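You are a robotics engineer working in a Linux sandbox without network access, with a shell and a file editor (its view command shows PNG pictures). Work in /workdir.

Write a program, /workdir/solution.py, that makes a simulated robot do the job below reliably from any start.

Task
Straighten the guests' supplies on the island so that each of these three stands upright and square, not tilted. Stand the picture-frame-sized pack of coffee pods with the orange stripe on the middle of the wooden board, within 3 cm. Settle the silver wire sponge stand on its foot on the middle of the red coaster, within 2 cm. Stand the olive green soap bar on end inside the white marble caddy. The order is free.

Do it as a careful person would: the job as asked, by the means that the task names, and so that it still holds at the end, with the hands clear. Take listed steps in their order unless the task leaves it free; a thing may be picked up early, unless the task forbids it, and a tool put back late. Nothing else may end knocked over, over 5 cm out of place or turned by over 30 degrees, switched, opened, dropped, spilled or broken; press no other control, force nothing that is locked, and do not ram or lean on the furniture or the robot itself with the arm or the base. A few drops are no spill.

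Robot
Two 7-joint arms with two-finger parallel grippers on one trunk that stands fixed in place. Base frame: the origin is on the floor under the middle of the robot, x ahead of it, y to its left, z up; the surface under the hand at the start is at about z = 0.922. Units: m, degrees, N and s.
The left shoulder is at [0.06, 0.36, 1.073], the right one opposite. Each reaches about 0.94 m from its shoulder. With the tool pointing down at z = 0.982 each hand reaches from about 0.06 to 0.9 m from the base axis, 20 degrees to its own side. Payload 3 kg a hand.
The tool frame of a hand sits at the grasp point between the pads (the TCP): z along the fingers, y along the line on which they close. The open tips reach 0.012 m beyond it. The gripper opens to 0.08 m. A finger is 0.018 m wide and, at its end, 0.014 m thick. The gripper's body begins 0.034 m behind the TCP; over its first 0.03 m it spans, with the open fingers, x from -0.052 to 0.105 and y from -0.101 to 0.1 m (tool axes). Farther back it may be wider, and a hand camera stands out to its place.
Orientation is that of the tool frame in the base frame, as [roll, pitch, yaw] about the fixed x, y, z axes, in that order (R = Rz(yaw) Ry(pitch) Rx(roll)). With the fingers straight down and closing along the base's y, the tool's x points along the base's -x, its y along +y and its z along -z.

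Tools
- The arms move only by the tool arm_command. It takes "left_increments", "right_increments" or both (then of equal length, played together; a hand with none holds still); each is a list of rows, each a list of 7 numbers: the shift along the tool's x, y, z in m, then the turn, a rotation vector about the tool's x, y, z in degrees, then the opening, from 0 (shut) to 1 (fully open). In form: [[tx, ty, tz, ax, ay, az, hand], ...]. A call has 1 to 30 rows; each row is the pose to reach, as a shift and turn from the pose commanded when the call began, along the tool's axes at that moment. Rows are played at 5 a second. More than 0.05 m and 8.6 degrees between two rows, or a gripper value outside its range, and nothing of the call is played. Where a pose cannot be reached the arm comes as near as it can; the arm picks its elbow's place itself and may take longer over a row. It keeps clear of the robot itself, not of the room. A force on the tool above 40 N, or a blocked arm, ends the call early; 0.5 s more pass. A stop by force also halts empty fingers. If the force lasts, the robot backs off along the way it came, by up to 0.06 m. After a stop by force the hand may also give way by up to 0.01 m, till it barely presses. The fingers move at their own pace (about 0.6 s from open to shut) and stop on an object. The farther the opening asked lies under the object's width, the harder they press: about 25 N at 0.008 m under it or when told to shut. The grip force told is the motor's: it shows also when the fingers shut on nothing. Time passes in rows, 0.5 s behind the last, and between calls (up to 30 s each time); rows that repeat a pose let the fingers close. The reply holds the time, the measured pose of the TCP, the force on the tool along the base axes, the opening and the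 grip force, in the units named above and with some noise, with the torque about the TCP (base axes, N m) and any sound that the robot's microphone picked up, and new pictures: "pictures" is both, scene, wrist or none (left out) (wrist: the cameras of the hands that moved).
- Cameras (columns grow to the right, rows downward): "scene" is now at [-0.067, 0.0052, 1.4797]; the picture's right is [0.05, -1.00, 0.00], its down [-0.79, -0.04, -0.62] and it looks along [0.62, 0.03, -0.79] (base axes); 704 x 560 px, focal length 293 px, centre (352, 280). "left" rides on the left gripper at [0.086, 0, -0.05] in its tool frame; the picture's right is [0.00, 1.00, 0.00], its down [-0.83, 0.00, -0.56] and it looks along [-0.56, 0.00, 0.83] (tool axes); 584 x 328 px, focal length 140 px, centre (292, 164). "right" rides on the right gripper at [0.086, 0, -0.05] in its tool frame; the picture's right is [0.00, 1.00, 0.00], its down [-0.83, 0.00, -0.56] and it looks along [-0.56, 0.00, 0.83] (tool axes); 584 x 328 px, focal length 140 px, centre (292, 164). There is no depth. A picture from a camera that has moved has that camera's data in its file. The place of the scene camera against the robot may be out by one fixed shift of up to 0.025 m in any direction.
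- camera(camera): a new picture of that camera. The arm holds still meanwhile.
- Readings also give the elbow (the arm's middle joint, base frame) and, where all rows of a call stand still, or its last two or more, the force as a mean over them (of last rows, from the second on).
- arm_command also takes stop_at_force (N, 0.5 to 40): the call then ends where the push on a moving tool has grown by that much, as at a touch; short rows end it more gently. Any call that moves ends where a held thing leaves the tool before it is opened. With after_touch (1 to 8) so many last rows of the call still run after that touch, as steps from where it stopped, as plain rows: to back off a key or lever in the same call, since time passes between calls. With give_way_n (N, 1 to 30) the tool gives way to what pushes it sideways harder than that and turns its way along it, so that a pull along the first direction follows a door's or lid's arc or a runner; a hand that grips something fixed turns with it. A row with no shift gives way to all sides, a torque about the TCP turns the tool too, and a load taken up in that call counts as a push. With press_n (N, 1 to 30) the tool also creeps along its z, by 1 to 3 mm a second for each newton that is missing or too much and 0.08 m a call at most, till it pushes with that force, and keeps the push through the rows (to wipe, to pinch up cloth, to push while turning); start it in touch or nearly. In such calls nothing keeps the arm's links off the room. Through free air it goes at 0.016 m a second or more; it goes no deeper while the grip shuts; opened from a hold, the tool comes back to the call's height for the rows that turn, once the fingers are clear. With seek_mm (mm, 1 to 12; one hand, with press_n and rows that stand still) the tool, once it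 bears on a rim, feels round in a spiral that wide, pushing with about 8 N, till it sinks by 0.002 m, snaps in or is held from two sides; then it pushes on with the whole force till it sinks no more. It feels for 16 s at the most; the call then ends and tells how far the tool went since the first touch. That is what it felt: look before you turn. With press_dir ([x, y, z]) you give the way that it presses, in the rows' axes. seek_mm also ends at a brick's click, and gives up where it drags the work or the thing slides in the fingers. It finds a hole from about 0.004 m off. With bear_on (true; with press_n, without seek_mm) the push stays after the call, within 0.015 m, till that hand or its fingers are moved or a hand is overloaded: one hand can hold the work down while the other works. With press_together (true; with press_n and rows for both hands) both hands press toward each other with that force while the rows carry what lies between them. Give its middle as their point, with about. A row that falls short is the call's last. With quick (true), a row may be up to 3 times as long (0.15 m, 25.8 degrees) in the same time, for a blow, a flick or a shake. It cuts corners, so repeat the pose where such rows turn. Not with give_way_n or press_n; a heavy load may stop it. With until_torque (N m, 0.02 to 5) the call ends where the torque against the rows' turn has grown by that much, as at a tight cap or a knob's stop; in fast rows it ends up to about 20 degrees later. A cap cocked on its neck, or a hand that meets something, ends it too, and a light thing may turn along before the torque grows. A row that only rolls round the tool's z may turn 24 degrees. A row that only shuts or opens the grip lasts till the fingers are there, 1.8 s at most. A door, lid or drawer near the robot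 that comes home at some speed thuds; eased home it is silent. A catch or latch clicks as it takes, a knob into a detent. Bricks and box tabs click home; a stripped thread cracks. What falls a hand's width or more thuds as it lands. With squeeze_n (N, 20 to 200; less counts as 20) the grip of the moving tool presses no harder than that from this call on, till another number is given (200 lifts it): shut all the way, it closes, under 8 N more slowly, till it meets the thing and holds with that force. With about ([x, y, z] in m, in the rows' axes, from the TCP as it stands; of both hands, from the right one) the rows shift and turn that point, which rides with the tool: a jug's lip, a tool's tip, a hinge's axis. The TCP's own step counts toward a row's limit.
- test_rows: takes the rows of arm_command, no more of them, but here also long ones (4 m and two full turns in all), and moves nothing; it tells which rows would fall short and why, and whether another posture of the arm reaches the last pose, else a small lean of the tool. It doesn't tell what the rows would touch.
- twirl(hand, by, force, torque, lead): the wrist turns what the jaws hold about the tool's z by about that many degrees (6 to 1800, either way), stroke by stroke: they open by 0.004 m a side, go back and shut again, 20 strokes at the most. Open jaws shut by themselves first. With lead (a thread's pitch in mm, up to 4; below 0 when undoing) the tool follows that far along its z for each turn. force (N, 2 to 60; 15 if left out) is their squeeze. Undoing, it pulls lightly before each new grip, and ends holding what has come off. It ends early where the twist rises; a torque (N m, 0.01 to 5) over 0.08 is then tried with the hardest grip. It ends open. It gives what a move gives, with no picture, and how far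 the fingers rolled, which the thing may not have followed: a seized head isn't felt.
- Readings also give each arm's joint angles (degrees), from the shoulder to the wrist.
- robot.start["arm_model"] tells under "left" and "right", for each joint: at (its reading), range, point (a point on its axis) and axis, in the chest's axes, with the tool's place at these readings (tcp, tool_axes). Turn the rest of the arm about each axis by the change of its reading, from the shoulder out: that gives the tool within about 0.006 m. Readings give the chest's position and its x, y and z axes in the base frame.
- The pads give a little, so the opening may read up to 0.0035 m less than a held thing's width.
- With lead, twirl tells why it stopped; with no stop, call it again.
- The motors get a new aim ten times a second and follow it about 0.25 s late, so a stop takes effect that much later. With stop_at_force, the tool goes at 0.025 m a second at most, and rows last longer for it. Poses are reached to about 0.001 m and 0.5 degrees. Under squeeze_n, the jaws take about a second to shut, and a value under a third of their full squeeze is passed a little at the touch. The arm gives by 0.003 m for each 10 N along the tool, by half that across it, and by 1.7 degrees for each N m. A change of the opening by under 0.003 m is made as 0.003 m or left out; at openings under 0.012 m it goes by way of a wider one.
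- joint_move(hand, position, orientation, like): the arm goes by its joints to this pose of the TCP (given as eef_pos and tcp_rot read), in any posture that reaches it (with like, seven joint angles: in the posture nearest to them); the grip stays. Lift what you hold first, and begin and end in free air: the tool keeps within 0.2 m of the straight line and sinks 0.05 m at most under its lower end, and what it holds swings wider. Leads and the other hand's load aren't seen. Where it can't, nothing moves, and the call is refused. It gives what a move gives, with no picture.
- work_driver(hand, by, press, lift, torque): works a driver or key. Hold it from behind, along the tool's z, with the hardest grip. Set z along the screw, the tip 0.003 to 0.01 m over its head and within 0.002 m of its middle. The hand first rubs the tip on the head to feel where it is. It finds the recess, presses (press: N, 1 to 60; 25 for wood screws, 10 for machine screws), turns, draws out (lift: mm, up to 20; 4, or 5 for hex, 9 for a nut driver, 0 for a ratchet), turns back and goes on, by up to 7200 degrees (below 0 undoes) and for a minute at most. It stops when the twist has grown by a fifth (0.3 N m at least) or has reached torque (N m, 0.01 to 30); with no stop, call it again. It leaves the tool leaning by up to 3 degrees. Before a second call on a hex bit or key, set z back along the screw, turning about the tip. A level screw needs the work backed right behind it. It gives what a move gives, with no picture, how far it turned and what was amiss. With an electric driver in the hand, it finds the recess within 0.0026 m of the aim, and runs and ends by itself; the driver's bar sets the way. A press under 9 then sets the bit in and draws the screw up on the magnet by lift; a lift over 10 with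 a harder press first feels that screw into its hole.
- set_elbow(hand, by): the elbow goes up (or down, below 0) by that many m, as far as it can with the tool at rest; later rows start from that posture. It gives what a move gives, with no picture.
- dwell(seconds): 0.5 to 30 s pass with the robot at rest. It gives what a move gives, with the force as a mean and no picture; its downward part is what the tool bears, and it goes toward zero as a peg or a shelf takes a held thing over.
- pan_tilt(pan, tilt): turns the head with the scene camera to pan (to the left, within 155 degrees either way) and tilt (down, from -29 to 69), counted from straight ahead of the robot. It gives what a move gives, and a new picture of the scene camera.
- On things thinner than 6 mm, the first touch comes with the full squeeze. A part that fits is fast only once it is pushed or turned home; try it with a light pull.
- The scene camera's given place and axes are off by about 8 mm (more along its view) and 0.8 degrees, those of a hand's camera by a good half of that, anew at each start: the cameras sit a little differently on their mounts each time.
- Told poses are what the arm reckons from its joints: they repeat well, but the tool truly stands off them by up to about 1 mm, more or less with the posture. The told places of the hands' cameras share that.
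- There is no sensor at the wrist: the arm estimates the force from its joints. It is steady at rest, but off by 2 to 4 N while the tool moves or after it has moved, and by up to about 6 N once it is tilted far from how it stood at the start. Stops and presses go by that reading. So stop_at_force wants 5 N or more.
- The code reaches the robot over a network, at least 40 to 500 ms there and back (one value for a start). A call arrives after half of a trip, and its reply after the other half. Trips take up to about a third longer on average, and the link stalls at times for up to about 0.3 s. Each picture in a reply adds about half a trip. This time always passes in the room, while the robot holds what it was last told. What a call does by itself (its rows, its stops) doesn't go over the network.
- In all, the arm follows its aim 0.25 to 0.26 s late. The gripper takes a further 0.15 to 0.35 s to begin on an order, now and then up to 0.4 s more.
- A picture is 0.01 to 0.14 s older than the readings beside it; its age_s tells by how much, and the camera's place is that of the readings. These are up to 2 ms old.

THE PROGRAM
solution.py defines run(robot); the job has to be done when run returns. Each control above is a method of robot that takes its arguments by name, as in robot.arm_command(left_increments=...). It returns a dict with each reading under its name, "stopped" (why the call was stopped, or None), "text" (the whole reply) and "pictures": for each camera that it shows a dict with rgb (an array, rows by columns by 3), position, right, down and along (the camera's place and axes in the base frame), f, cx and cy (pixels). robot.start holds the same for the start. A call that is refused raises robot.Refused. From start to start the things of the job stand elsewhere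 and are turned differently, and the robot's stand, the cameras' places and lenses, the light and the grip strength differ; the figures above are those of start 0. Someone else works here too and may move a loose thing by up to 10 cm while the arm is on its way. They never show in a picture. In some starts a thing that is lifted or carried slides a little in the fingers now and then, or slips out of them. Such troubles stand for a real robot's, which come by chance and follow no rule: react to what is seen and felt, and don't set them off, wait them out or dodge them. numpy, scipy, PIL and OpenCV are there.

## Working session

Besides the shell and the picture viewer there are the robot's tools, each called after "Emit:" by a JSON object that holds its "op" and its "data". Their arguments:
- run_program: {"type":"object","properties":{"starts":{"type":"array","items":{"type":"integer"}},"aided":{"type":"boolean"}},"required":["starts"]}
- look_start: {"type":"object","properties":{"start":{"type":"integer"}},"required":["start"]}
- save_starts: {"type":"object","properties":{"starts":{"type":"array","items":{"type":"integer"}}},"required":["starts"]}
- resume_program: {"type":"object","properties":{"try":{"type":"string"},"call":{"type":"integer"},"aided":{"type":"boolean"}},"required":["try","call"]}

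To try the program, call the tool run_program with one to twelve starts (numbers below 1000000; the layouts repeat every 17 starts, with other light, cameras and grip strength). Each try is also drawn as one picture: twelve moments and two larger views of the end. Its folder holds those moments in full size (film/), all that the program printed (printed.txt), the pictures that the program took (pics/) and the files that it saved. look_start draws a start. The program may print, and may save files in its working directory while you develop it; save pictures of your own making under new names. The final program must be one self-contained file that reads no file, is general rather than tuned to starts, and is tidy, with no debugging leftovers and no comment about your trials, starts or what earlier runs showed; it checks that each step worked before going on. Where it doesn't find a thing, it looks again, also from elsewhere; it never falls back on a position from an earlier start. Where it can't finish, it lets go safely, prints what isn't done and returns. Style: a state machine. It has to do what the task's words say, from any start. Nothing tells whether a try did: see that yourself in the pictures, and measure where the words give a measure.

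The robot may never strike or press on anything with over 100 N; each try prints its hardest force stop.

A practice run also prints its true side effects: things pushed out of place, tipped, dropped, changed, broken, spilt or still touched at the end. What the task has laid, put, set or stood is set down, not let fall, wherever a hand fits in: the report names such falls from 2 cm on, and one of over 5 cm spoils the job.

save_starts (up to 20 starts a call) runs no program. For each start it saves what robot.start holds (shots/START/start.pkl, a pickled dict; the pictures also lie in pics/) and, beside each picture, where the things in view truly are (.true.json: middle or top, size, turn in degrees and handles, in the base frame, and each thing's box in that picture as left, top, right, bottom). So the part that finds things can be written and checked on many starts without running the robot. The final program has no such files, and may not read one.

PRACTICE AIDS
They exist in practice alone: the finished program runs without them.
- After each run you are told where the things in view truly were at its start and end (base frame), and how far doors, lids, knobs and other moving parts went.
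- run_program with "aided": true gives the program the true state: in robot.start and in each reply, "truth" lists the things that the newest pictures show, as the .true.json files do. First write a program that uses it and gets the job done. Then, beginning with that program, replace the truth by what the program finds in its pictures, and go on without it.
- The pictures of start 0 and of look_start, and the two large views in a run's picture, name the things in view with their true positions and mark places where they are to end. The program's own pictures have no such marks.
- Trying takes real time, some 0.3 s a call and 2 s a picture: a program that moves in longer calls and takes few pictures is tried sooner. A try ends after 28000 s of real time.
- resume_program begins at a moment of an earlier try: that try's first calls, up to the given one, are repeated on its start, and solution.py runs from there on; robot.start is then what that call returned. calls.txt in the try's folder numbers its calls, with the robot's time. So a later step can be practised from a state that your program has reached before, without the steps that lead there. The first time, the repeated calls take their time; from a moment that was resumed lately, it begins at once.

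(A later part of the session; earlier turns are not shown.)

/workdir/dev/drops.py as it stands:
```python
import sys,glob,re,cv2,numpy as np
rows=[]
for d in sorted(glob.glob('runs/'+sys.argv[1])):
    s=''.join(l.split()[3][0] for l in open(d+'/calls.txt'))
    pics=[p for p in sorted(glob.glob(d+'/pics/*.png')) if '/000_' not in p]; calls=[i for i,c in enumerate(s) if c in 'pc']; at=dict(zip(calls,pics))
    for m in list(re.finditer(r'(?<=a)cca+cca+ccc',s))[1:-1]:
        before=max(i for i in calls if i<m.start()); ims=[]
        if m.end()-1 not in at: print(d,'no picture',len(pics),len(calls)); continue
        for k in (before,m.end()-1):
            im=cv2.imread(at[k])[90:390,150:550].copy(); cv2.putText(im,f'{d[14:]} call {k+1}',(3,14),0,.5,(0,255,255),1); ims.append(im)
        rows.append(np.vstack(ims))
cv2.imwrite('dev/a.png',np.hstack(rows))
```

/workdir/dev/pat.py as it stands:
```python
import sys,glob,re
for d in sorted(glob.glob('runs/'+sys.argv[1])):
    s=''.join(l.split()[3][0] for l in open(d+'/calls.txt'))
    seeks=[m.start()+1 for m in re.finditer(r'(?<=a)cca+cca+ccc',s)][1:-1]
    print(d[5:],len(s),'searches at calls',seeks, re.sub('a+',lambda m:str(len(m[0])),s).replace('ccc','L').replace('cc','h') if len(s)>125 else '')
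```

Emit:
{"op": "run_program", "data": {"starts": [4080,4081,4082,4083,4084,4085,4086,4087,4088]}}

```text
start 4080: the program ran to its end; ended at 213 s after 121 calls; force stops 0; side effects: none; picture: runs/038_start4080/film.png
truly, at the start (base frame, m): pack of refillable pods middle [0.319, -0.012, 1.004], turned -90.0 degrees; serving board top [0.527, -0.179, 0.944], turned -90.0 degrees; wire sponge stand middle [0.342, -0.143, 1.014], turned -13.0 degrees; silicone coaster middle [0.274, 0.117, 0.924], turned -32.0 degrees; olive soap bar middle [0.369, 0.342, 0.968], turned -136.0 degrees; marble caddy well top [0.647, 0.091, 0.929], turned -90.0 degrees; wooden board middle [0.527, -0.179, 0.933], turned -90.0 degrees; bottle stopper middle [0.661, 0.143, 0.983], turned -96.0 degrees; bottle stopper middle [0.63, 0.112, 0.975], turned -96.0 degrees; marble caddy middle [0.647, 0.091, 0.985], turned -90.0 degrees; hand towel middle [0.789, 0.399, 0.928], its own corners [[0.701, 0.117, 0.925], [0.704, 0.117, 0.931], [0.707, 0.674, 0.931], [0.705, 0.676, 0.925]], 53% lying open; sprung end of the white-tipped tension rod middle [0.592, -0.419, 0.885], slid to -0.0 (shut 0.0, open 0.05); white-tipped tension rod middle [0.403, -0.419, 0.885], turned 0.0 degrees
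truly, at the end (base frame, m): pack of refillable pods middle [0.526, -0.178, 1.026], turned -90.0 degrees; serving board top [0.527, -0.179, 0.944], turned -90.0 degrees; wire sponge stand middle [0.271, 0.128, 1.019], turned -33.0 degrees; silicone coaster middle [0.274, 0.117, 0.924], turned -32.0 degrees; olive soap bar middle [0.647, 0.064, 0.975], turned -180.0 degrees; sprung end of the grey-tipped tension rod middle [0.35, 0.467, 0.93], slid to -0.0 (shut 0.0, open 0.05); wooden board middle [0.527, -0.179, 0.933], turned -90.0 degrees; white-tipped tension rod middle [0.403, -0.419, 0.885], turned 0.0 degrees; hand towel middle [0.575, 0.598, 0.933], its own corners [[0.487, 0.46, 0.925], [0.494, 0.457, 0.93], [0.501, 0.459, 0.936], [0.488, 0.475, 0.941]], 26% lying open; grey-tipped tension rod middle [0.35, 0.655, 0.93], turned -90.0 degrees; sprung end of the white-tipped tension rod middle [0.592, -0.419, 0.885], slid to -0.0 (shut 0.0, open 0.05)
truly, parts that move: sprung end of the white-tipped tension rod slides from 0 (shut) to 50 (open) mm: -0 at the start, -0 to -0 on the way, -0 at the end; sprung end of the grey-tipped tension rod slides from 0 (shut) to 50 (open) mm: -0 at the start, -0 to -0 on the way, -0 at the end; right island drawer slides from 0 (shut) to 300 (open) mm: 0 at the start, 0 to 0 on the way, 0 at the end; left island drawer slides from 0 (shut) to 300 (open) mm: 0 at the start, 0 to 0 on the way, 0 at the end

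start 4081: the program ran to its end; ended at 196 s after 117 calls; force stops 0; side effects: none; picture: runs/038_start4081/film.png
truly, at the start (base frame, m): pack of refillable pods middle [0.391, 0.196, 1.004], turned -90.0 degrees; serving board top [0.556, -0.135, 0.944], turned -174.0 degrees; wire sponge stand middle [0.306, 0.118, 1.014], turned 6.0 degrees; silicone coaster middle [0.301, 0.35, 0.924], turned -142.0 degrees; olive soap bar middle [0.441, 0.299, 0.968], turned -166.0 degrees; marble caddy well top [0.647, 0.141, 0.929], turned -90.0 degrees; wooden board middle [0.556, -0.135, 0.933], turned -174.0 degrees; marble caddy middle [0.647, 0.141, 0.985], turned -90.0 degrees; bottle stopper middle [0.63, 0.162, 0.975], turned -96.0 degrees; sprung end of the grey-tipped tension rod middle [0.35, 0.517, 0.93], slid to -0.0 (shut 0.0, open 0.05); hand towel middle [0.575, 0.648, 0.933], its own corners [[0.487, 0.51, 0.925], [0.494, 0.507, 0.93], [0.501, 0.509, 0.936], [0.488, 0.525, 0.941]], 26% lying open; bottle stopper middle [0.661, 0.193, 0.983], turned -96.0 degrees; hand towel middle [0.789, 0.449, 0.928], its own corners [[0.701, 0.167, 0.925], [0.704, 0.167, 0.931], [0.707, 0.724, 0.931], [0.705, 0.726, 0.925]], 53% lying open; grey-tipped tension rod middle [0.35, 0.705, 0.93], turned -90.0 degrees; right island drawer middle [0.381, 0.029, 0.784], slid to 0.0 (shut 0.0, open 0.3)
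truly, at the end (base frame, m): pack of refillable pods middle [0.556, -0.135, 1.026], turned -84.0 degrees; serving board top [0.556, -0.135, 0.944], turned -174.0 degrees; wire sponge stand middle [0.3, 0.362, 1.019], turned -53.0 degrees; silicone coaster middle [0.301, 0.35, 0.924], turned -142.0 degrees; olive soap bar middle [0.647, 0.115, 0.975], turned 180.0 degrees; sprung end of the grey-tipped tension rod middle [0.35, 0.517, 0.93], slid to -0.0 (shut 0.0, open 0.05); white-tipped tension rod middle [0.403, -0.369, 0.885], turned 0.0 degrees; wooden board middle [0.556, -0.135, 0.933], turned -174.0 degrees; sprung end of the white-tipped tension rod middle [0.592, -0.369, 0.885], slid to -0.0 (shut 0.0, open 0.05); bottle stopper middle [0.661, 0.193, 0.983], turned -96.0 degrees; bottle stopper middle [0.63, 0.162, 0.975], turned -96.0 degrees; hand towel middle [0.575, 0.648, 0.933], its own corners [[0.487, 0.51, 0.925], [0.494, 0.507, 0.93], [0.501, 0.509, 0.936], [0.488, 0.525, 0.941]], 26% lying open
truly, parts that move: sprung end of the grey-tipped tension rod slides from 0 (shut) to 50 (open) mm: -0 at the start, -0 to -0 on the way, -0 at the end; right island drawer slides from 0 (shut) to 300 (open) mm: 0 at the start, 0 to 0 on the way, 0 at the end; sprung end of the white-tipped tension rod slides from 0 (shut) to 50 (open) mm: -0 at the start, -0 to -0 on the way, -0 at the end; left island drawer slides from 0 (shut) to 300 (open) mm: 0 at the start, 0 to 0 on the way, 0 at the end

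start 4082: the program ran to its end; ended at 212 s after 124 calls; force stops 0; side effects: none; picture: runs/038_start4082/film.png
truly, at the start (base frame, m): pack of refillable pods middle [0.49, 0.071, 1.004], turned -90.0 degrees; serving board top [0.426, -0.209, 0.944], turned -90.0 degrees; wire sponge stand middle [0.236, -0.187, 1.014], turned -132.0 degrees; silicone coaster middle [0.37, 0.06, 0.924], turned -35.0 degrees; olive soap bar middle [0.187, 0.18, 0.968], turned -96.0 degrees; marble caddy well top [0.597, 0.041, 0.929], turned -90.0 degrees; wooden board middle [0.426, -0.209, 0.933], turned -90.0 degrees; bottle stopper middle [0.611, 0.093, 0.983], turned -96.0 degrees; bottle stopper middle [0.58, 0.062, 0.975], turned -96.0 degrees; marble caddy middle [0.597, 0.041, 0.985], turned -90.0 degrees; hand towel middle [0.739, 0.349, 0.928], its own corners [[0.651, 0.067, 0.925], [0.654, 0.067, 0.931], [0.657, 0.624, 0.931], [0.655, 0.626, 0.925]], 53% lying open; sprung end of the white-tipped tension rod middle [0.542, -0.469, 0.885], slid to -0.0 (shut 0.0, open 0.05); white-tipped tension rod middle [0.353, -0.469, 0.885], turned 0.0 degrees
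truly, at the end (base frame, m): pack of refillable pods middle [0.426, -0.207, 1.026], turned -90.0 degrees; serving board top [0.426, -0.209, 0.944], turned -90.0 degrees; wire sponge stand middle [0.383, 0.063, 1.019], turned -126.0 degrees; silicone coaster middle [0.37, 0.06, 0.924], turned -35.0 degrees; olive soap bar middle [0.596, 0.015, 0.975], turned -180.0 degrees; wooden board middle [0.426, -0.209, 0.933], turned -90.0 degrees; sprung end of the grey-tipped tension rod middle [0.3, 0.417, 0.93], slid to -0.0 (shut 0.0, open 0.05); hand towel middle [0.525, 0.548, 0.933], its own corners [[0.437, 0.41, 0.925], [0.444, 0.407, 0.93], [0.451, 0.409, 0.936], [0.438, 0.425, 0.941]], 26% lying open; grey-tipped tension rod middle [0.3, 0.605, 0.93], turned -90.0 degrees; white-tipped tension rod middle [0.353, -0.469, 0.885], turned 0.0 degrees; sprung end of the white-tipped tension rod middle [0.542, -0.469, 0.885], slid to -0.0 (shut 0.0, open 0.05)
truly, parts that move: sprung end of the white-tipped tension rod slides from 0 (shut) to 50 (open) mm: -0 at the start, -0 to -0 on the way, -0 at the end; sprung end of the grey-tipped tension rod slides from 0 (shut) to 50 (open) mm: -0 at the start, -0 to -0 on the way, -0 at the end; left island drawer slides from 0 (shut) to 300 (open) mm: 0 at the start, 0 to 0 on the way, 0 at the end; right island drawer slides from 0 (shut) to 300 (open) mm: 0 at the start, 0 to 0 on the way, 0 at the end

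start 4083: the program ran to its end; ended at 485 s after 282 calls; force stops 0; side effects: none; picture: runs/038_start4083/film.png
truly, at the start (base frame, m): pack of refillable pods middle [0.474, 0.159, 1.004], turned -90.0 degrees; serving board top [0.481, -0.258, 0.944], turned -175.0 degrees; wire sponge stand middle [0.27, 0.075, 1.014], turned 40.0 degrees; silicone coaster middle [0.28, 0.251, 0.924], turned 85.0 degrees; olive soap bar middle [0.581, 0.372, 0.968], turned 171.0 degrees; marble caddy well top [0.596, 0.091, 0.929], turned -90.0 degrees; sprung end of the grey-tipped tension rod middle [0.3, 0.467, 0.93], slid to -0.0 (shut 0.0, open 0.05); marble caddy middle [0.596, 0.091, 0.985], turned -90.0 degrees; hand towel middle [0.525, 0.599, 0.933], its own corners [[0.436, 0.46, 0.925], [0.444, 0.457, 0.93], [0.451, 0.459, 0.936], [0.438, 0.475, 0.941]], 26% lying open; bottle stopper middle [0.579, 0.112, 0.975], turned -96.0 degrees; wooden board middle [0.481, -0.258, 0.933], turned -175.0 degrees; bottle stopper middle [0.61, 0.143, 0.983], turned -96.0 degrees; grey-tipped tension rod middle [0.3, 0.655, 0.93], turned -90.0 degrees; hand towel middle [0.739, 0.399, 0.928], its own corners [[0.651, 0.117, 0.925], [0.654, 0.117, 0.931], [0.657, 0.674, 0.931], [0.654, 0.677, 0.925]], 53% lying open; left island drawer middle [0.331, 0.538, 0.784], slid to 0.0 (shut 0.0, open 0.3)
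truly, at the end (base frame, m): pack of refillable pods middle [0.481, -0.257, 1.026], turned -85.0 degrees; serving board top [0.481, -0.258, 0.944], turned -175.0 degrees; wire sponge stand middle [0.27, 0.26, 1.019], turned -6.0 degrees; silicone coaster middle [0.28, 0.251, 0.924], turned 85.0 degrees; olive soap bar middle [0.597, 0.065, 0.975], turned 180.0 degrees; wooden board middle [0.481, -0.258, 0.933], turned -175.0 degrees; sprung end of the grey-tipped tension rod middle [0.3, 0.467, 0.93], slid to -0.0 (shut 0.0, open 0.05); white-tipped tension rod middle [0.353, -0.419, 0.885], turned 0.0 degrees; hand towel middle [0.525, 0.599, 0.933], its own corners [[0.436, 0.46, 0.925], [0.444, 0.457, 0.93], [0.451, 0.459, 0.936], [0.438, 0.475, 0.941]], 26% lying open; sprung end of the white-tipped tension rod middle [0.542, -0.419, 0.885], slid to -0.0 (shut 0.0, open 0.05); bottle stopper middle [0.61, 0.143, 0.983], turned -96.0 degrees; grey-tipped tension rod middle [0.3, 0.655, 0.93], turned -90.0 degrees
truly, parts that move: sprung end of the grey-tipped tension rod slides from 0 (shut) to 50 (open) mm: -0 at the start, -0 to -0 on the way, -0 at the end; left island drawer slides from 0 (shut) to 300 (open) mm: 0 at the start, 0 to 0 on the way, 0 at the end; sprung end of the white-tipped tension rod slides from 0 (shut) to 50 (open) mm: -0 at the start, -0 to -0 on the way, -0 at the end; right island drawer slides from 0 (shut) to 300 (open) mm: 0 at the start, 0 to 0 on the way, 0 at the end

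start 4084: the program ran to its end; ended at 254 s after 125 calls; force stops 0; side effects: none; picture: runs/038_start4084/film.png
truly, at the start (base frame, m): pack of refillable pods middle [0.257, 0.123, 1.004], turned -90.0 degrees; serving board top [0.538, -0.26, 0.944], turned 88.0 degrees; wire sponge stand middle [0.308, -0.18, 1.014], turned -50.0 degrees; silicone coaster middle [0.343, 0.271, 0.924], turned -77.0 degrees; olive soap bar middle [0.39, 0.042, 0.968], turned -7.0 degrees; marble caddy well top [0.647, 0.041, 0.929], turned -90.0 degrees; bottle stopper middle [0.661, 0.093, 0.983], turned -96.0 degrees; bottle stopper middle [0.63, 0.062, 0.975], turned -96.0 degrees; wooden board middle [0.538, -0.26, 0.933], turned 88.0 degrees; marble caddy middle [0.647, 0.041, 0.985], turned -90.0 degrees; hand towel middle [0.789, 0.349, 0.928], its own corners [[0.701, 0.067, 0.925], [0.704, 0.067, 0.931], [0.707, 0.624, 0.931], [0.705, 0.626, 0.925]], 53% lying open
truly, at the end (base frame, m): pack of refillable pods middle [0.538, -0.26, 1.026], turned -92.0 degrees; serving board top [0.538, -0.26, 0.944], turned 88.0 degrees; wire sponge stand middle [0.349, 0.283, 1.019], turned -78.0 degrees; silicone coaster middle [0.343, 0.271, 0.924], turned -77.0 degrees; olive soap bar middle [0.646, 0.013, 0.975], turned 1.0 degrees; sprung end of the grey-tipped tension rod middle [0.35, 0.417, 0.93], slid to -0.0 (shut 0.0, open 0.05); wooden board middle [0.538, -0.26, 0.933], turned 88.0 degrees; hand towel middle [0.575, 0.548, 0.933], its own corners [[0.487, 0.41, 0.925], [0.494, 0.407, 0.93], [0.501, 0.409, 0.936], [0.488, 0.425, 0.941]], 26% lying open; grey-tipped tension rod middle [0.35, 0.605, 0.93], turned -90.0 degrees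; white-tipped tension rod middle [0.403, -0.469, 0.885], turned 0.0 degrees; sprung end of the white-tipped tension rod middle [0.592, -0.469, 0.885], slid to -0.0 (shut 0.0, open 0.05)
truly, parts that move: sprung end of the grey-tipped tension rod slides from 0 (shut) to 50 (open) mm: -0 at the start, -0 to -0 on the way, -0 at the end; sprung end of the white-tipped tension rod slides from 0 (shut) to 50 (open) mm: -0 at the start, -0 to -0 on the way, -0 at the end; right island drawer slides from 0 (shut) to 300 (open) mm: 0 at the start, 0 to 0 on the way, 0 at the end; left island drawer slides from 0 (shut) to 300 (open) mm: 0 at the start, 0 to 0 on the way, 0 at the end

start 4085: the program ran to its end; ended at 258 s after 144 calls; force stops 0; side effects: none; picture: runs/038_start4085/film.png
truly, at the start (base frame, m): pack of refillable pods middle [0.295, 0.176, 1.004], turned -90.0 degrees; serving board top [0.476, -0.209, 0.944], turned -90.0 degrees; wire sponge stand middle [0.267, -0.165, 1.014], turned 67.0 degrees; silicone coaster middle [0.265, 0.045, 0.924], turned 144.0 degrees; olive soap bar middle [0.491, 0.362, 0.968], turned -151.0 degrees; marble caddy well top [0.647, 0.041, 0.929], turned -90.0 degrees; wooden board middle [0.476, -0.209, 0.933], turned -90.0 degrees; marble caddy middle [0.647, 0.041, 0.985], turned -90.0 degrees; hand towel middle [0.789, 0.349, 0.928], its own corners [[0.701, 0.067, 0.925], [0.704, 0.067, 0.931], [0.707, 0.624, 0.931], [0.705, 0.626, 0.925]], 53% lying open; bottle stopper middle [0.63, 0.062, 0.975], turned -96.0 degrees; bottle stopper middle [0.661, 0.093, 0.983], turned -96.0 degrees; hand towel middle [0.575, 0.548, 0.933], its own corners [[0.487, 0.41, 0.925], [0.494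, 0.407, 0.93], [0.501, 0.409, 0.936], [0.488, 0.425, 0.941]], 26% lying open; sprung end of the grey-tipped tension rod middle [0.35, 0.417, 0.93], slid to -0.0 (shut 0.0, open 0.05)
truly, at the end (base frame, m): pack of refillable pods middle [0.475, -0.208, 1.026], turned -90.0 degrees; serving board top [0.476, -0.209, 0.944], turned -90.0 degrees; wire sponge stand middle [0.253, 0.041, 1.019], turned 53.0 degrees; silicone coaster middle [0.265, 0.045, 0.924], turned 144.0 degrees; olive soap bar middle [0.647, 0.013, 0.975], turned -180.0 degrees; sprung end of the grey-tipped tension rod middle [0.35, 0.417, 0.93], slid to -0.0 (shut 0.0, open 0.05); wooden board middle [0.476, -0.209, 0.933], turned -90.0 degrees; hand towel middle [0.575, 0.548, 0.933], its own corners [[0.487, 0.41, 0.925], [0.494, 0.407, 0.93], [0.501, 0.409, 0.936], [0.488, 0.425, 0.941]], 26% lying open; grey-tipped tension rod middle [0.35, 0.605, 0.93], turned -90.0 degrees; white-tipped tension rod middle [0.403, -0.469, 0.885], turned 0.0 degrees; sprung end of the white-tipped tension rod middle [0.592, -0.469, 0.885], slid to -0.0 (shut 0.0, open 0.05)
truly, parts that move: sprung end of the grey-tipped tension rod slides from 0 (shut) to 50 (open) mm: -0 at the start, -0 to -0 on the way, -0 at the end; sprung end of the white-tipped tension rod slides from 0 (shut) to 50 (open) mm: -0 at the start, -0 to -0 on the way, -0 at the end; left island drawer slides from 0 (shut) to 300 (open) mm: 0 at the start, 0 to 0 on the way, 0 at the end; right island drawer slides from 0 (shut) to 300 (open) mm: 0 at the start, 0 to 0 on the way, 0 at the end

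start 4086: the program ran to its end; ended at 209 s after 119 calls; force stops 0; side effects: none; picture: runs/038_start4086/film.png
truly, at the start (base frame, m): pack of refillable pods middle [0.48, 0.255, 1.004], turned -90.0 degrees; serving board top [0.484, -0.187, 0.944], turned -84.0 degrees; wire sponge stand middle [0.247, -0.15, 1.014], turned -175.0 degrees; silicone coaster middle [0.312, 0.076, 0.924], turned 103.0 degrees; olive soap bar middle [0.352, 0.326, 0.968], turned 101.0 degrees; marble caddy well top [0.597, 0.091, 0.929], turned -90.0 degrees; wooden board middle [0.484, -0.187, 0.933], turned -84.0 degrees; bottle stopper middle [0.611, 0.143, 0.983], turned -96.0 degrees; bottle stopper middle [0.58, 0.112, 0.975], turned -96.0 degrees; marble caddy middle [0.597, 0.091, 0.985], turned -90.0 degrees; hand towel middle [0.739, 0.399, 0.928], its own corners [[0.651, 0.117, 0.925], [0.654, 0.117, 0.931], [0.657, 0.674, 0.931], [0.655, 0.676, 0.925]], 53% lying open; sprung end of the grey-tipped tension rod middle [0.3, 0.467, 0.93], slid to -0.0 (shut 0.0, open 0.05); sprung end of the white-tipped tension rod middle [0.542, -0.419, 0.885], slid to -0.0 (shut 0.0, open 0.05); hand towel middle [0.525, 0.598, 0.933], its own corners [[0.437, 0.46, 0.925], [0.444, 0.457, 0.93], [0.451, 0.459, 0.936], [0.438, 0.475, 0.941]], 26% lying open; white-tipped tension rod middle [0.353, -0.419, 0.885], turned 0.0 degrees
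truly, at the end (base frame, m): pack of refillable pods middle [0.483, -0.186, 1.026], turned -84.0 degrees; serving board top [0.484, -0.187, 0.944], turned -84.0 degrees; wire sponge stand middle [0.323, 0.07, 1.019], turned -167.0 degrees; silicone coaster middle [0.312, 0.076, 0.924], turned 103.0 degrees; olive soap bar middle [0.597, 0.065, 0.975], turned -180.0 degrees; sprung end of the grey-tipped tension rod middle [0.3, 0.467, 0.93], slid to -0.0 (shut 0.0, open 0.05); wooden board middle [0.484, -0.187, 0.933], turned -84.0 degrees; white-tipped tension rod middle [0.353, -0.419, 0.885], turned 0.0 degrees; hand towel middle [0.525, 0.598, 0.933], its own corners [[0.437, 0.46, 0.925], [0.444, 0.457, 0.93], [0.451, 0.459, 0.936], [0.438, 0.475, 0.941]], 26% lying open; sprung end of the white-tipped tension rod middle [0.542, -0.419, 0.885], slid to -0.0 (shut 0.0, open 0.05); bottle stopper middle [0.611, 0.143, 0.983], turned -96.0 degrees; grey-tipped tension rod middle [0.3, 0.655, 0.93], turned -90.0 degrees
truly, parts that move: sprung end of the grey-tipped tension rod slides from 0 (shut) to 50 (open) mm: -0 at the start, -0 to -0 on the way, -0 at the end; sprung end of the white-tipped tension rod slides from 0 (shut) to 50 (open) mm: -0 at the start, -0 to -0 on the way, -0 at the end; right island drawer slides from 0 (shut) to 300 (open) mm: 0 at the start, 0 to 0 on the way, 0 at the end; left island drawer slides from 0 (shut) to 300 (open) mm: 0 at the start, 0 to 0 on the way, 0 at the end

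start 4087: the program ran to its end; ended at 211 s after 121 calls; force stops 0; side effects: none; picture: runs/038_start4087/film.png
truly, at the start (base frame, m): pack of refillable pods middle [0.357, 0.13, 1.004], turned -90.0 degrees; serving board top [0.437, -0.201, 0.944], turned 93.0 degrees; wire sponge stand middle [0.215, 0.072, 1.014], turned 51.0 degrees; silicone coaster middle [0.271, 0.191, 0.924], turned 157.0 degrees; olive soap bar middle [0.549, 0.378, 0.968], turned 142.0 degrees; marble caddy well top [0.597, 0.091, 0.929], turned -90.0 degrees; wooden board middle [0.437, -0.201, 0.933], turned 93.0 degrees; marble caddy middle [0.597, 0.091, 0.985], turned -90.0 degrees; bottle stopper middle [0.611, 0.143, 0.983], turned -96.0 degrees; bottle stopper middle [0.58, 0.112, 0.975], turned -96.0 degrees; sprung end of the grey-tipped tension rod middle [0.3, 0.467, 0.93], slid to -0.0 (shut 0.0, open 0.05); hand towel middle [0.525, 0.598, 0.933], its own corners [[0.437, 0.46, 0.925], [0.444, 0.457, 0.93], [0.451, 0.459, 0.936], [0.438, 0.475, 0.941]], 26% lying open; hand towel middle [0.739, 0.399, 0.928], its own corners [[0.651, 0.117, 0.925], [0.654, 0.117, 0.931], [0.657, 0.674, 0.931], [0.655, 0.676, 0.925]], 53% lying open; sprung end of the white-tipped tension rod middle [0.542, -0.419, 0.885], slid to -0.0 (shut 0.0, open 0.05)
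truly, at the end (base frame, m): pack of refillable pods middle [0.437, -0.2, 1.026], turned -87.0 degrees; serving board top [0.437, -0.201, 0.944], turned 93.0 degrees; wire sponge stand middle [0.278, 0.18, 1.019], turned 157.0 degrees; silicone coaster middle [0.271, 0.191, 0.924], turned 157.0 degrees; olive soap bar middle [0.596, 0.063, 0.975], turned -180.0 degrees; wooden board middle [0.437, -0.201, 0.933], turned 93.0 degrees; sprung end of the grey-tipped tension rod middle [0.3, 0.467, 0.93], slid to -0.0 (shut 0.0, open 0.05); white-tipped tension rod middle [0.353, -0.419, 0.885], turned 0.0 degrees; hand towel middle [0.525, 0.598, 0.933], its own corners [[0.437, 0.46, 0.925], [0.444, 0.457, 0.93], [0.451, 0.459, 0.936], [0.438, 0.475, 0.941]], 26% lying open; sprung end of the white-tipped tension rod middle [0.542, -0.419, 0.885], slid to -0.0 (shut 0.0, open 0.05); bottle stopper middle [0.611, 0.143, 0.983], turned -96.0 degrees; grey-tipped tension rod middle [0.3, 0.655, 0.93], turned -90.0 degrees
truly, parts that move: sprung end of the grey-tipped tension rod slides from 0 (shut) to 50 (open) mm: -0 at the start, -0 to -0 on the way, -0 at the end; sprung end of the white-tipped tension rod slides from 0 (shut) to 50 (open) mm: -0 at the start, -0 to -0 on the way, -0 at the end; left island drawer slides from 0 (shut) to 300 (open) mm: 0 at the start, 0 to 0 on the way, 0 at the end; right island drawer slides from 0 (shut) to 300 (open) mm: 0 at the start, 0 to 0 on the way, 0 at the end

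start 4088: the program ran to its end; ended at 225 s after 122 calls; force stops 0; side effects: none; picture: runs/038_start4088/film.png
truly, at the start (base frame, m): pack of refillable pods middle [0.408, 0.143, 1.004], turned -90.0 degrees; serving board top [0.76, -0.238, 0.944], turned 174.0 degrees; wire sponge stand middle [0.373, -0.128, 1.014], turned -135.0 degrees; silicone coaster middle [0.319, 0.065, 0.924], turned -162.0 degrees; olive soap bar middle [0.331, 0.271, 0.968], turned 47.0 degrees; marble caddy well top [0.696, -0.009, 0.929], turned -90.0 degrees; bottle stopper middle [0.711, 0.043, 0.983], turned -96.0 degrees; hand towel middle [0.625, 0.498, 0.933], its own corners [[0.537, 0.36, 0.925], [0.544, 0.357, 0.93], [0.551, 0.359, 0.936], [0.538, 0.375, 0.941]], 26% lying open; hand towel middle [0.839, 0.299, 0.928], its own corners [[0.751, 0.017, 0.925], [0.754, 0.017, 0.931], [0.757, 0.574, 0.931], [0.755, 0.576, 0.925]], 53% lying open; wooden board middle [0.76, -0.238, 0.933], turned 174.0 degrees; bottle stopper middle [0.679, 0.012, 0.975], turned -96.0 degrees; sprung end of the grey-tipped tension rod middle [0.4, 0.367, 0.93], slid to -0.0 (shut 0.0, open 0.05); marble caddy middle [0.696, -0.009, 0.985], turned -90.0 degrees; white-tipped tension rod middle [0.453, -0.519, 0.885], turned 0.0 degrees; sprung end of the white-tipped tension rod middle [0.642, -0.519, 0.885], slid to -0.0 (shut 0.0, open 0.05); right island drawer middle [0.431, -0.121, 0.784], slid to 0.0 (shut 0.0, open 0.3)
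truly, at the end (base frame, m): pack of refillable pods middle [0.761, -0.238, 1.026], turned -96.0 degrees; serving board top [0.76, -0.238, 0.944], turned 174.0 degrees; wire sponge stand middle [0.33, 0.059, 1.019], turned -161.0 degrees; silicone coaster middle [0.319, 0.065, 0.924], turned -162.0 degrees; olive soap bar middle [0.696, -0.037, 0.975], turned -179.0 degrees; sprung end of the grey-tipped tension rod middle [0.4, 0.367, 0.93], slid to -0.0 (shut 0.0, open 0.05); grey-tipped tension rod middle [0.4, 0.555, 0.93], turned -90.0 degrees; hand towel middle [0.625, 0.498, 0.933], its own corners [[0.537, 0.36, 0.925], [0.544, 0.357, 0.93], [0.551, 0.359, 0.936], [0.538, 0.375, 0.941]], 26% lying open; white-tipped tension rod middle [0.453, -0.519, 0.885], turned 0.0 degrees
truly, parts that move: sprung end of the grey-tipped tension rod slides from 0 (shut) to 50 (open) mm: -0 at the start, -0 to -0 on the way, -0 at the end; sprung end of the white-tipped tension rod slides from 0 (shut) to 50 (open) mm: -0 at the start, -0 to -0 on the way, -0 at the end; right island drawer slides from 0 (shut) to 300 (open) mm: 0 at the start, 0 to 0 on the way, 0 at the end; left island drawer slides from 0 (shut) to 300 (open) mm: 0 at the start, 0 to 0 on the way, 0 at the end
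```

```bash
cd /workdir && python dev/pat.py '038_*' | cut -c1-260 && python dev/drops.py '038_*' && python - <<'EOF'
import cv2,numpy as np
im=cv2.imread('/workdir/dev/a.png'); n=im.shape[1]//400; t=[im[300:,k*400:k*400+400] for k in range(n)]; t+=[0*t[0]]*(-n%4)
cv2.imwrite('/workdir/dev/a.png',np.vstack([np.hstack(t[i:i+4]) for i in range(0,len(t),4)]))
EOF
```

```text
038_start4080 121 searches at calls [] 
038_start4081 117 searches at calls [] 
038_start4082 124 searches at calls [] 
038_start4083 282 searches at calls [38, 69, 135, 230] pL2h1h1L3L1L1L8h1h1L3L1L1L8h1h1L2j2L1L1L8h1j1h1L3L1L1L8h1h1L2j2L1L1L2L6L4L1L1L3L2L5L4L1L1L7h1h1L2j2j1L1L1L2L6L3h1h1L
038_start4084 125 searches at calls [] 
038_start4085 144 searches at calls [97] pL1h1h1L3L1L1L3L6L3j2j1L1L1L3L2L5L4j1L1L2h1h1L3L1L1L2L6L2h1h1L
038_start4086 119 searches at calls [] 
038_start4087 121 searches at calls [] 
038_start4088 122 searches at calls [] 
```

View /workdir/dev/a.png

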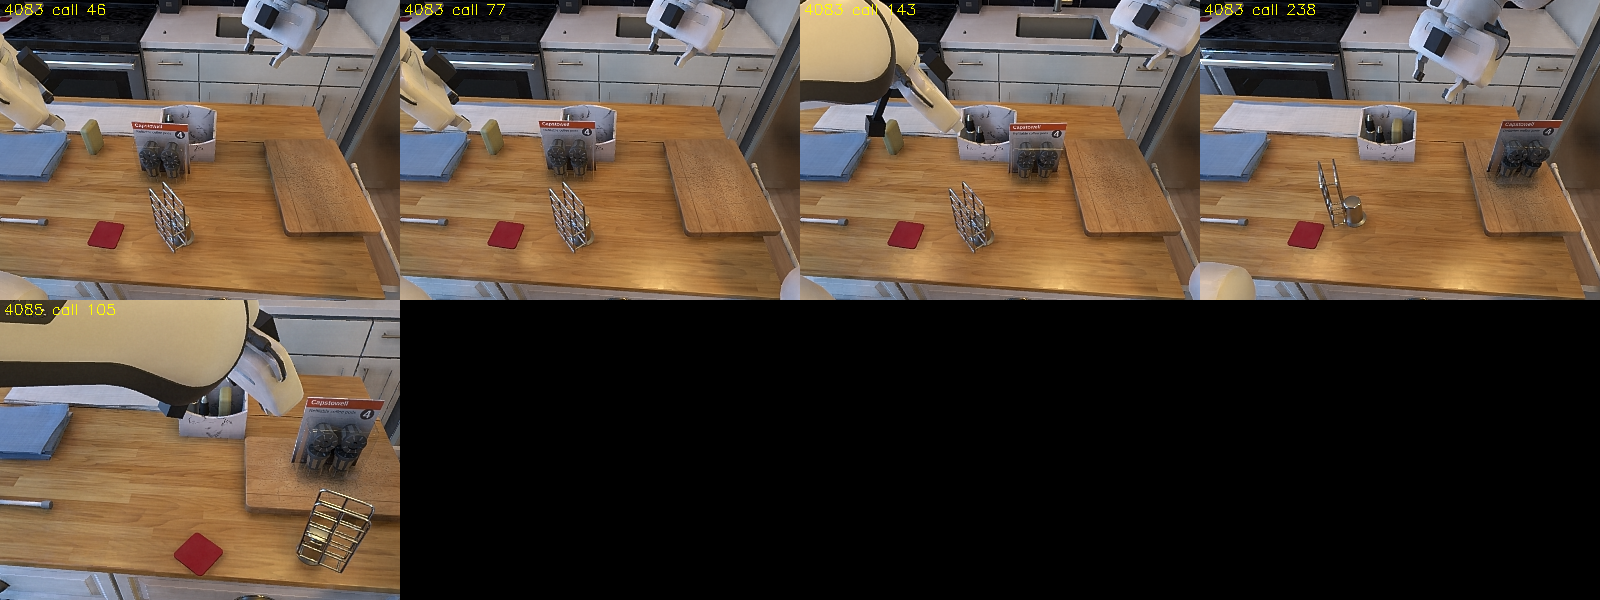

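```bash
cd /workdir && cmp solution.py dev/final_v4.py && echo same && wc -l solution.py && python -m pyflakes solution.py 2>&1 | head; ls runs | tail -12
```

```text
same
1608 solution.py
python3.13: No module named pyflakes
036_start134
037_start137
037_start143
038_start4080
038_start4081
038_start4082
038_start4083
038_start4084
038_start4085
038_start4086
038_start4087
038_start4088
```

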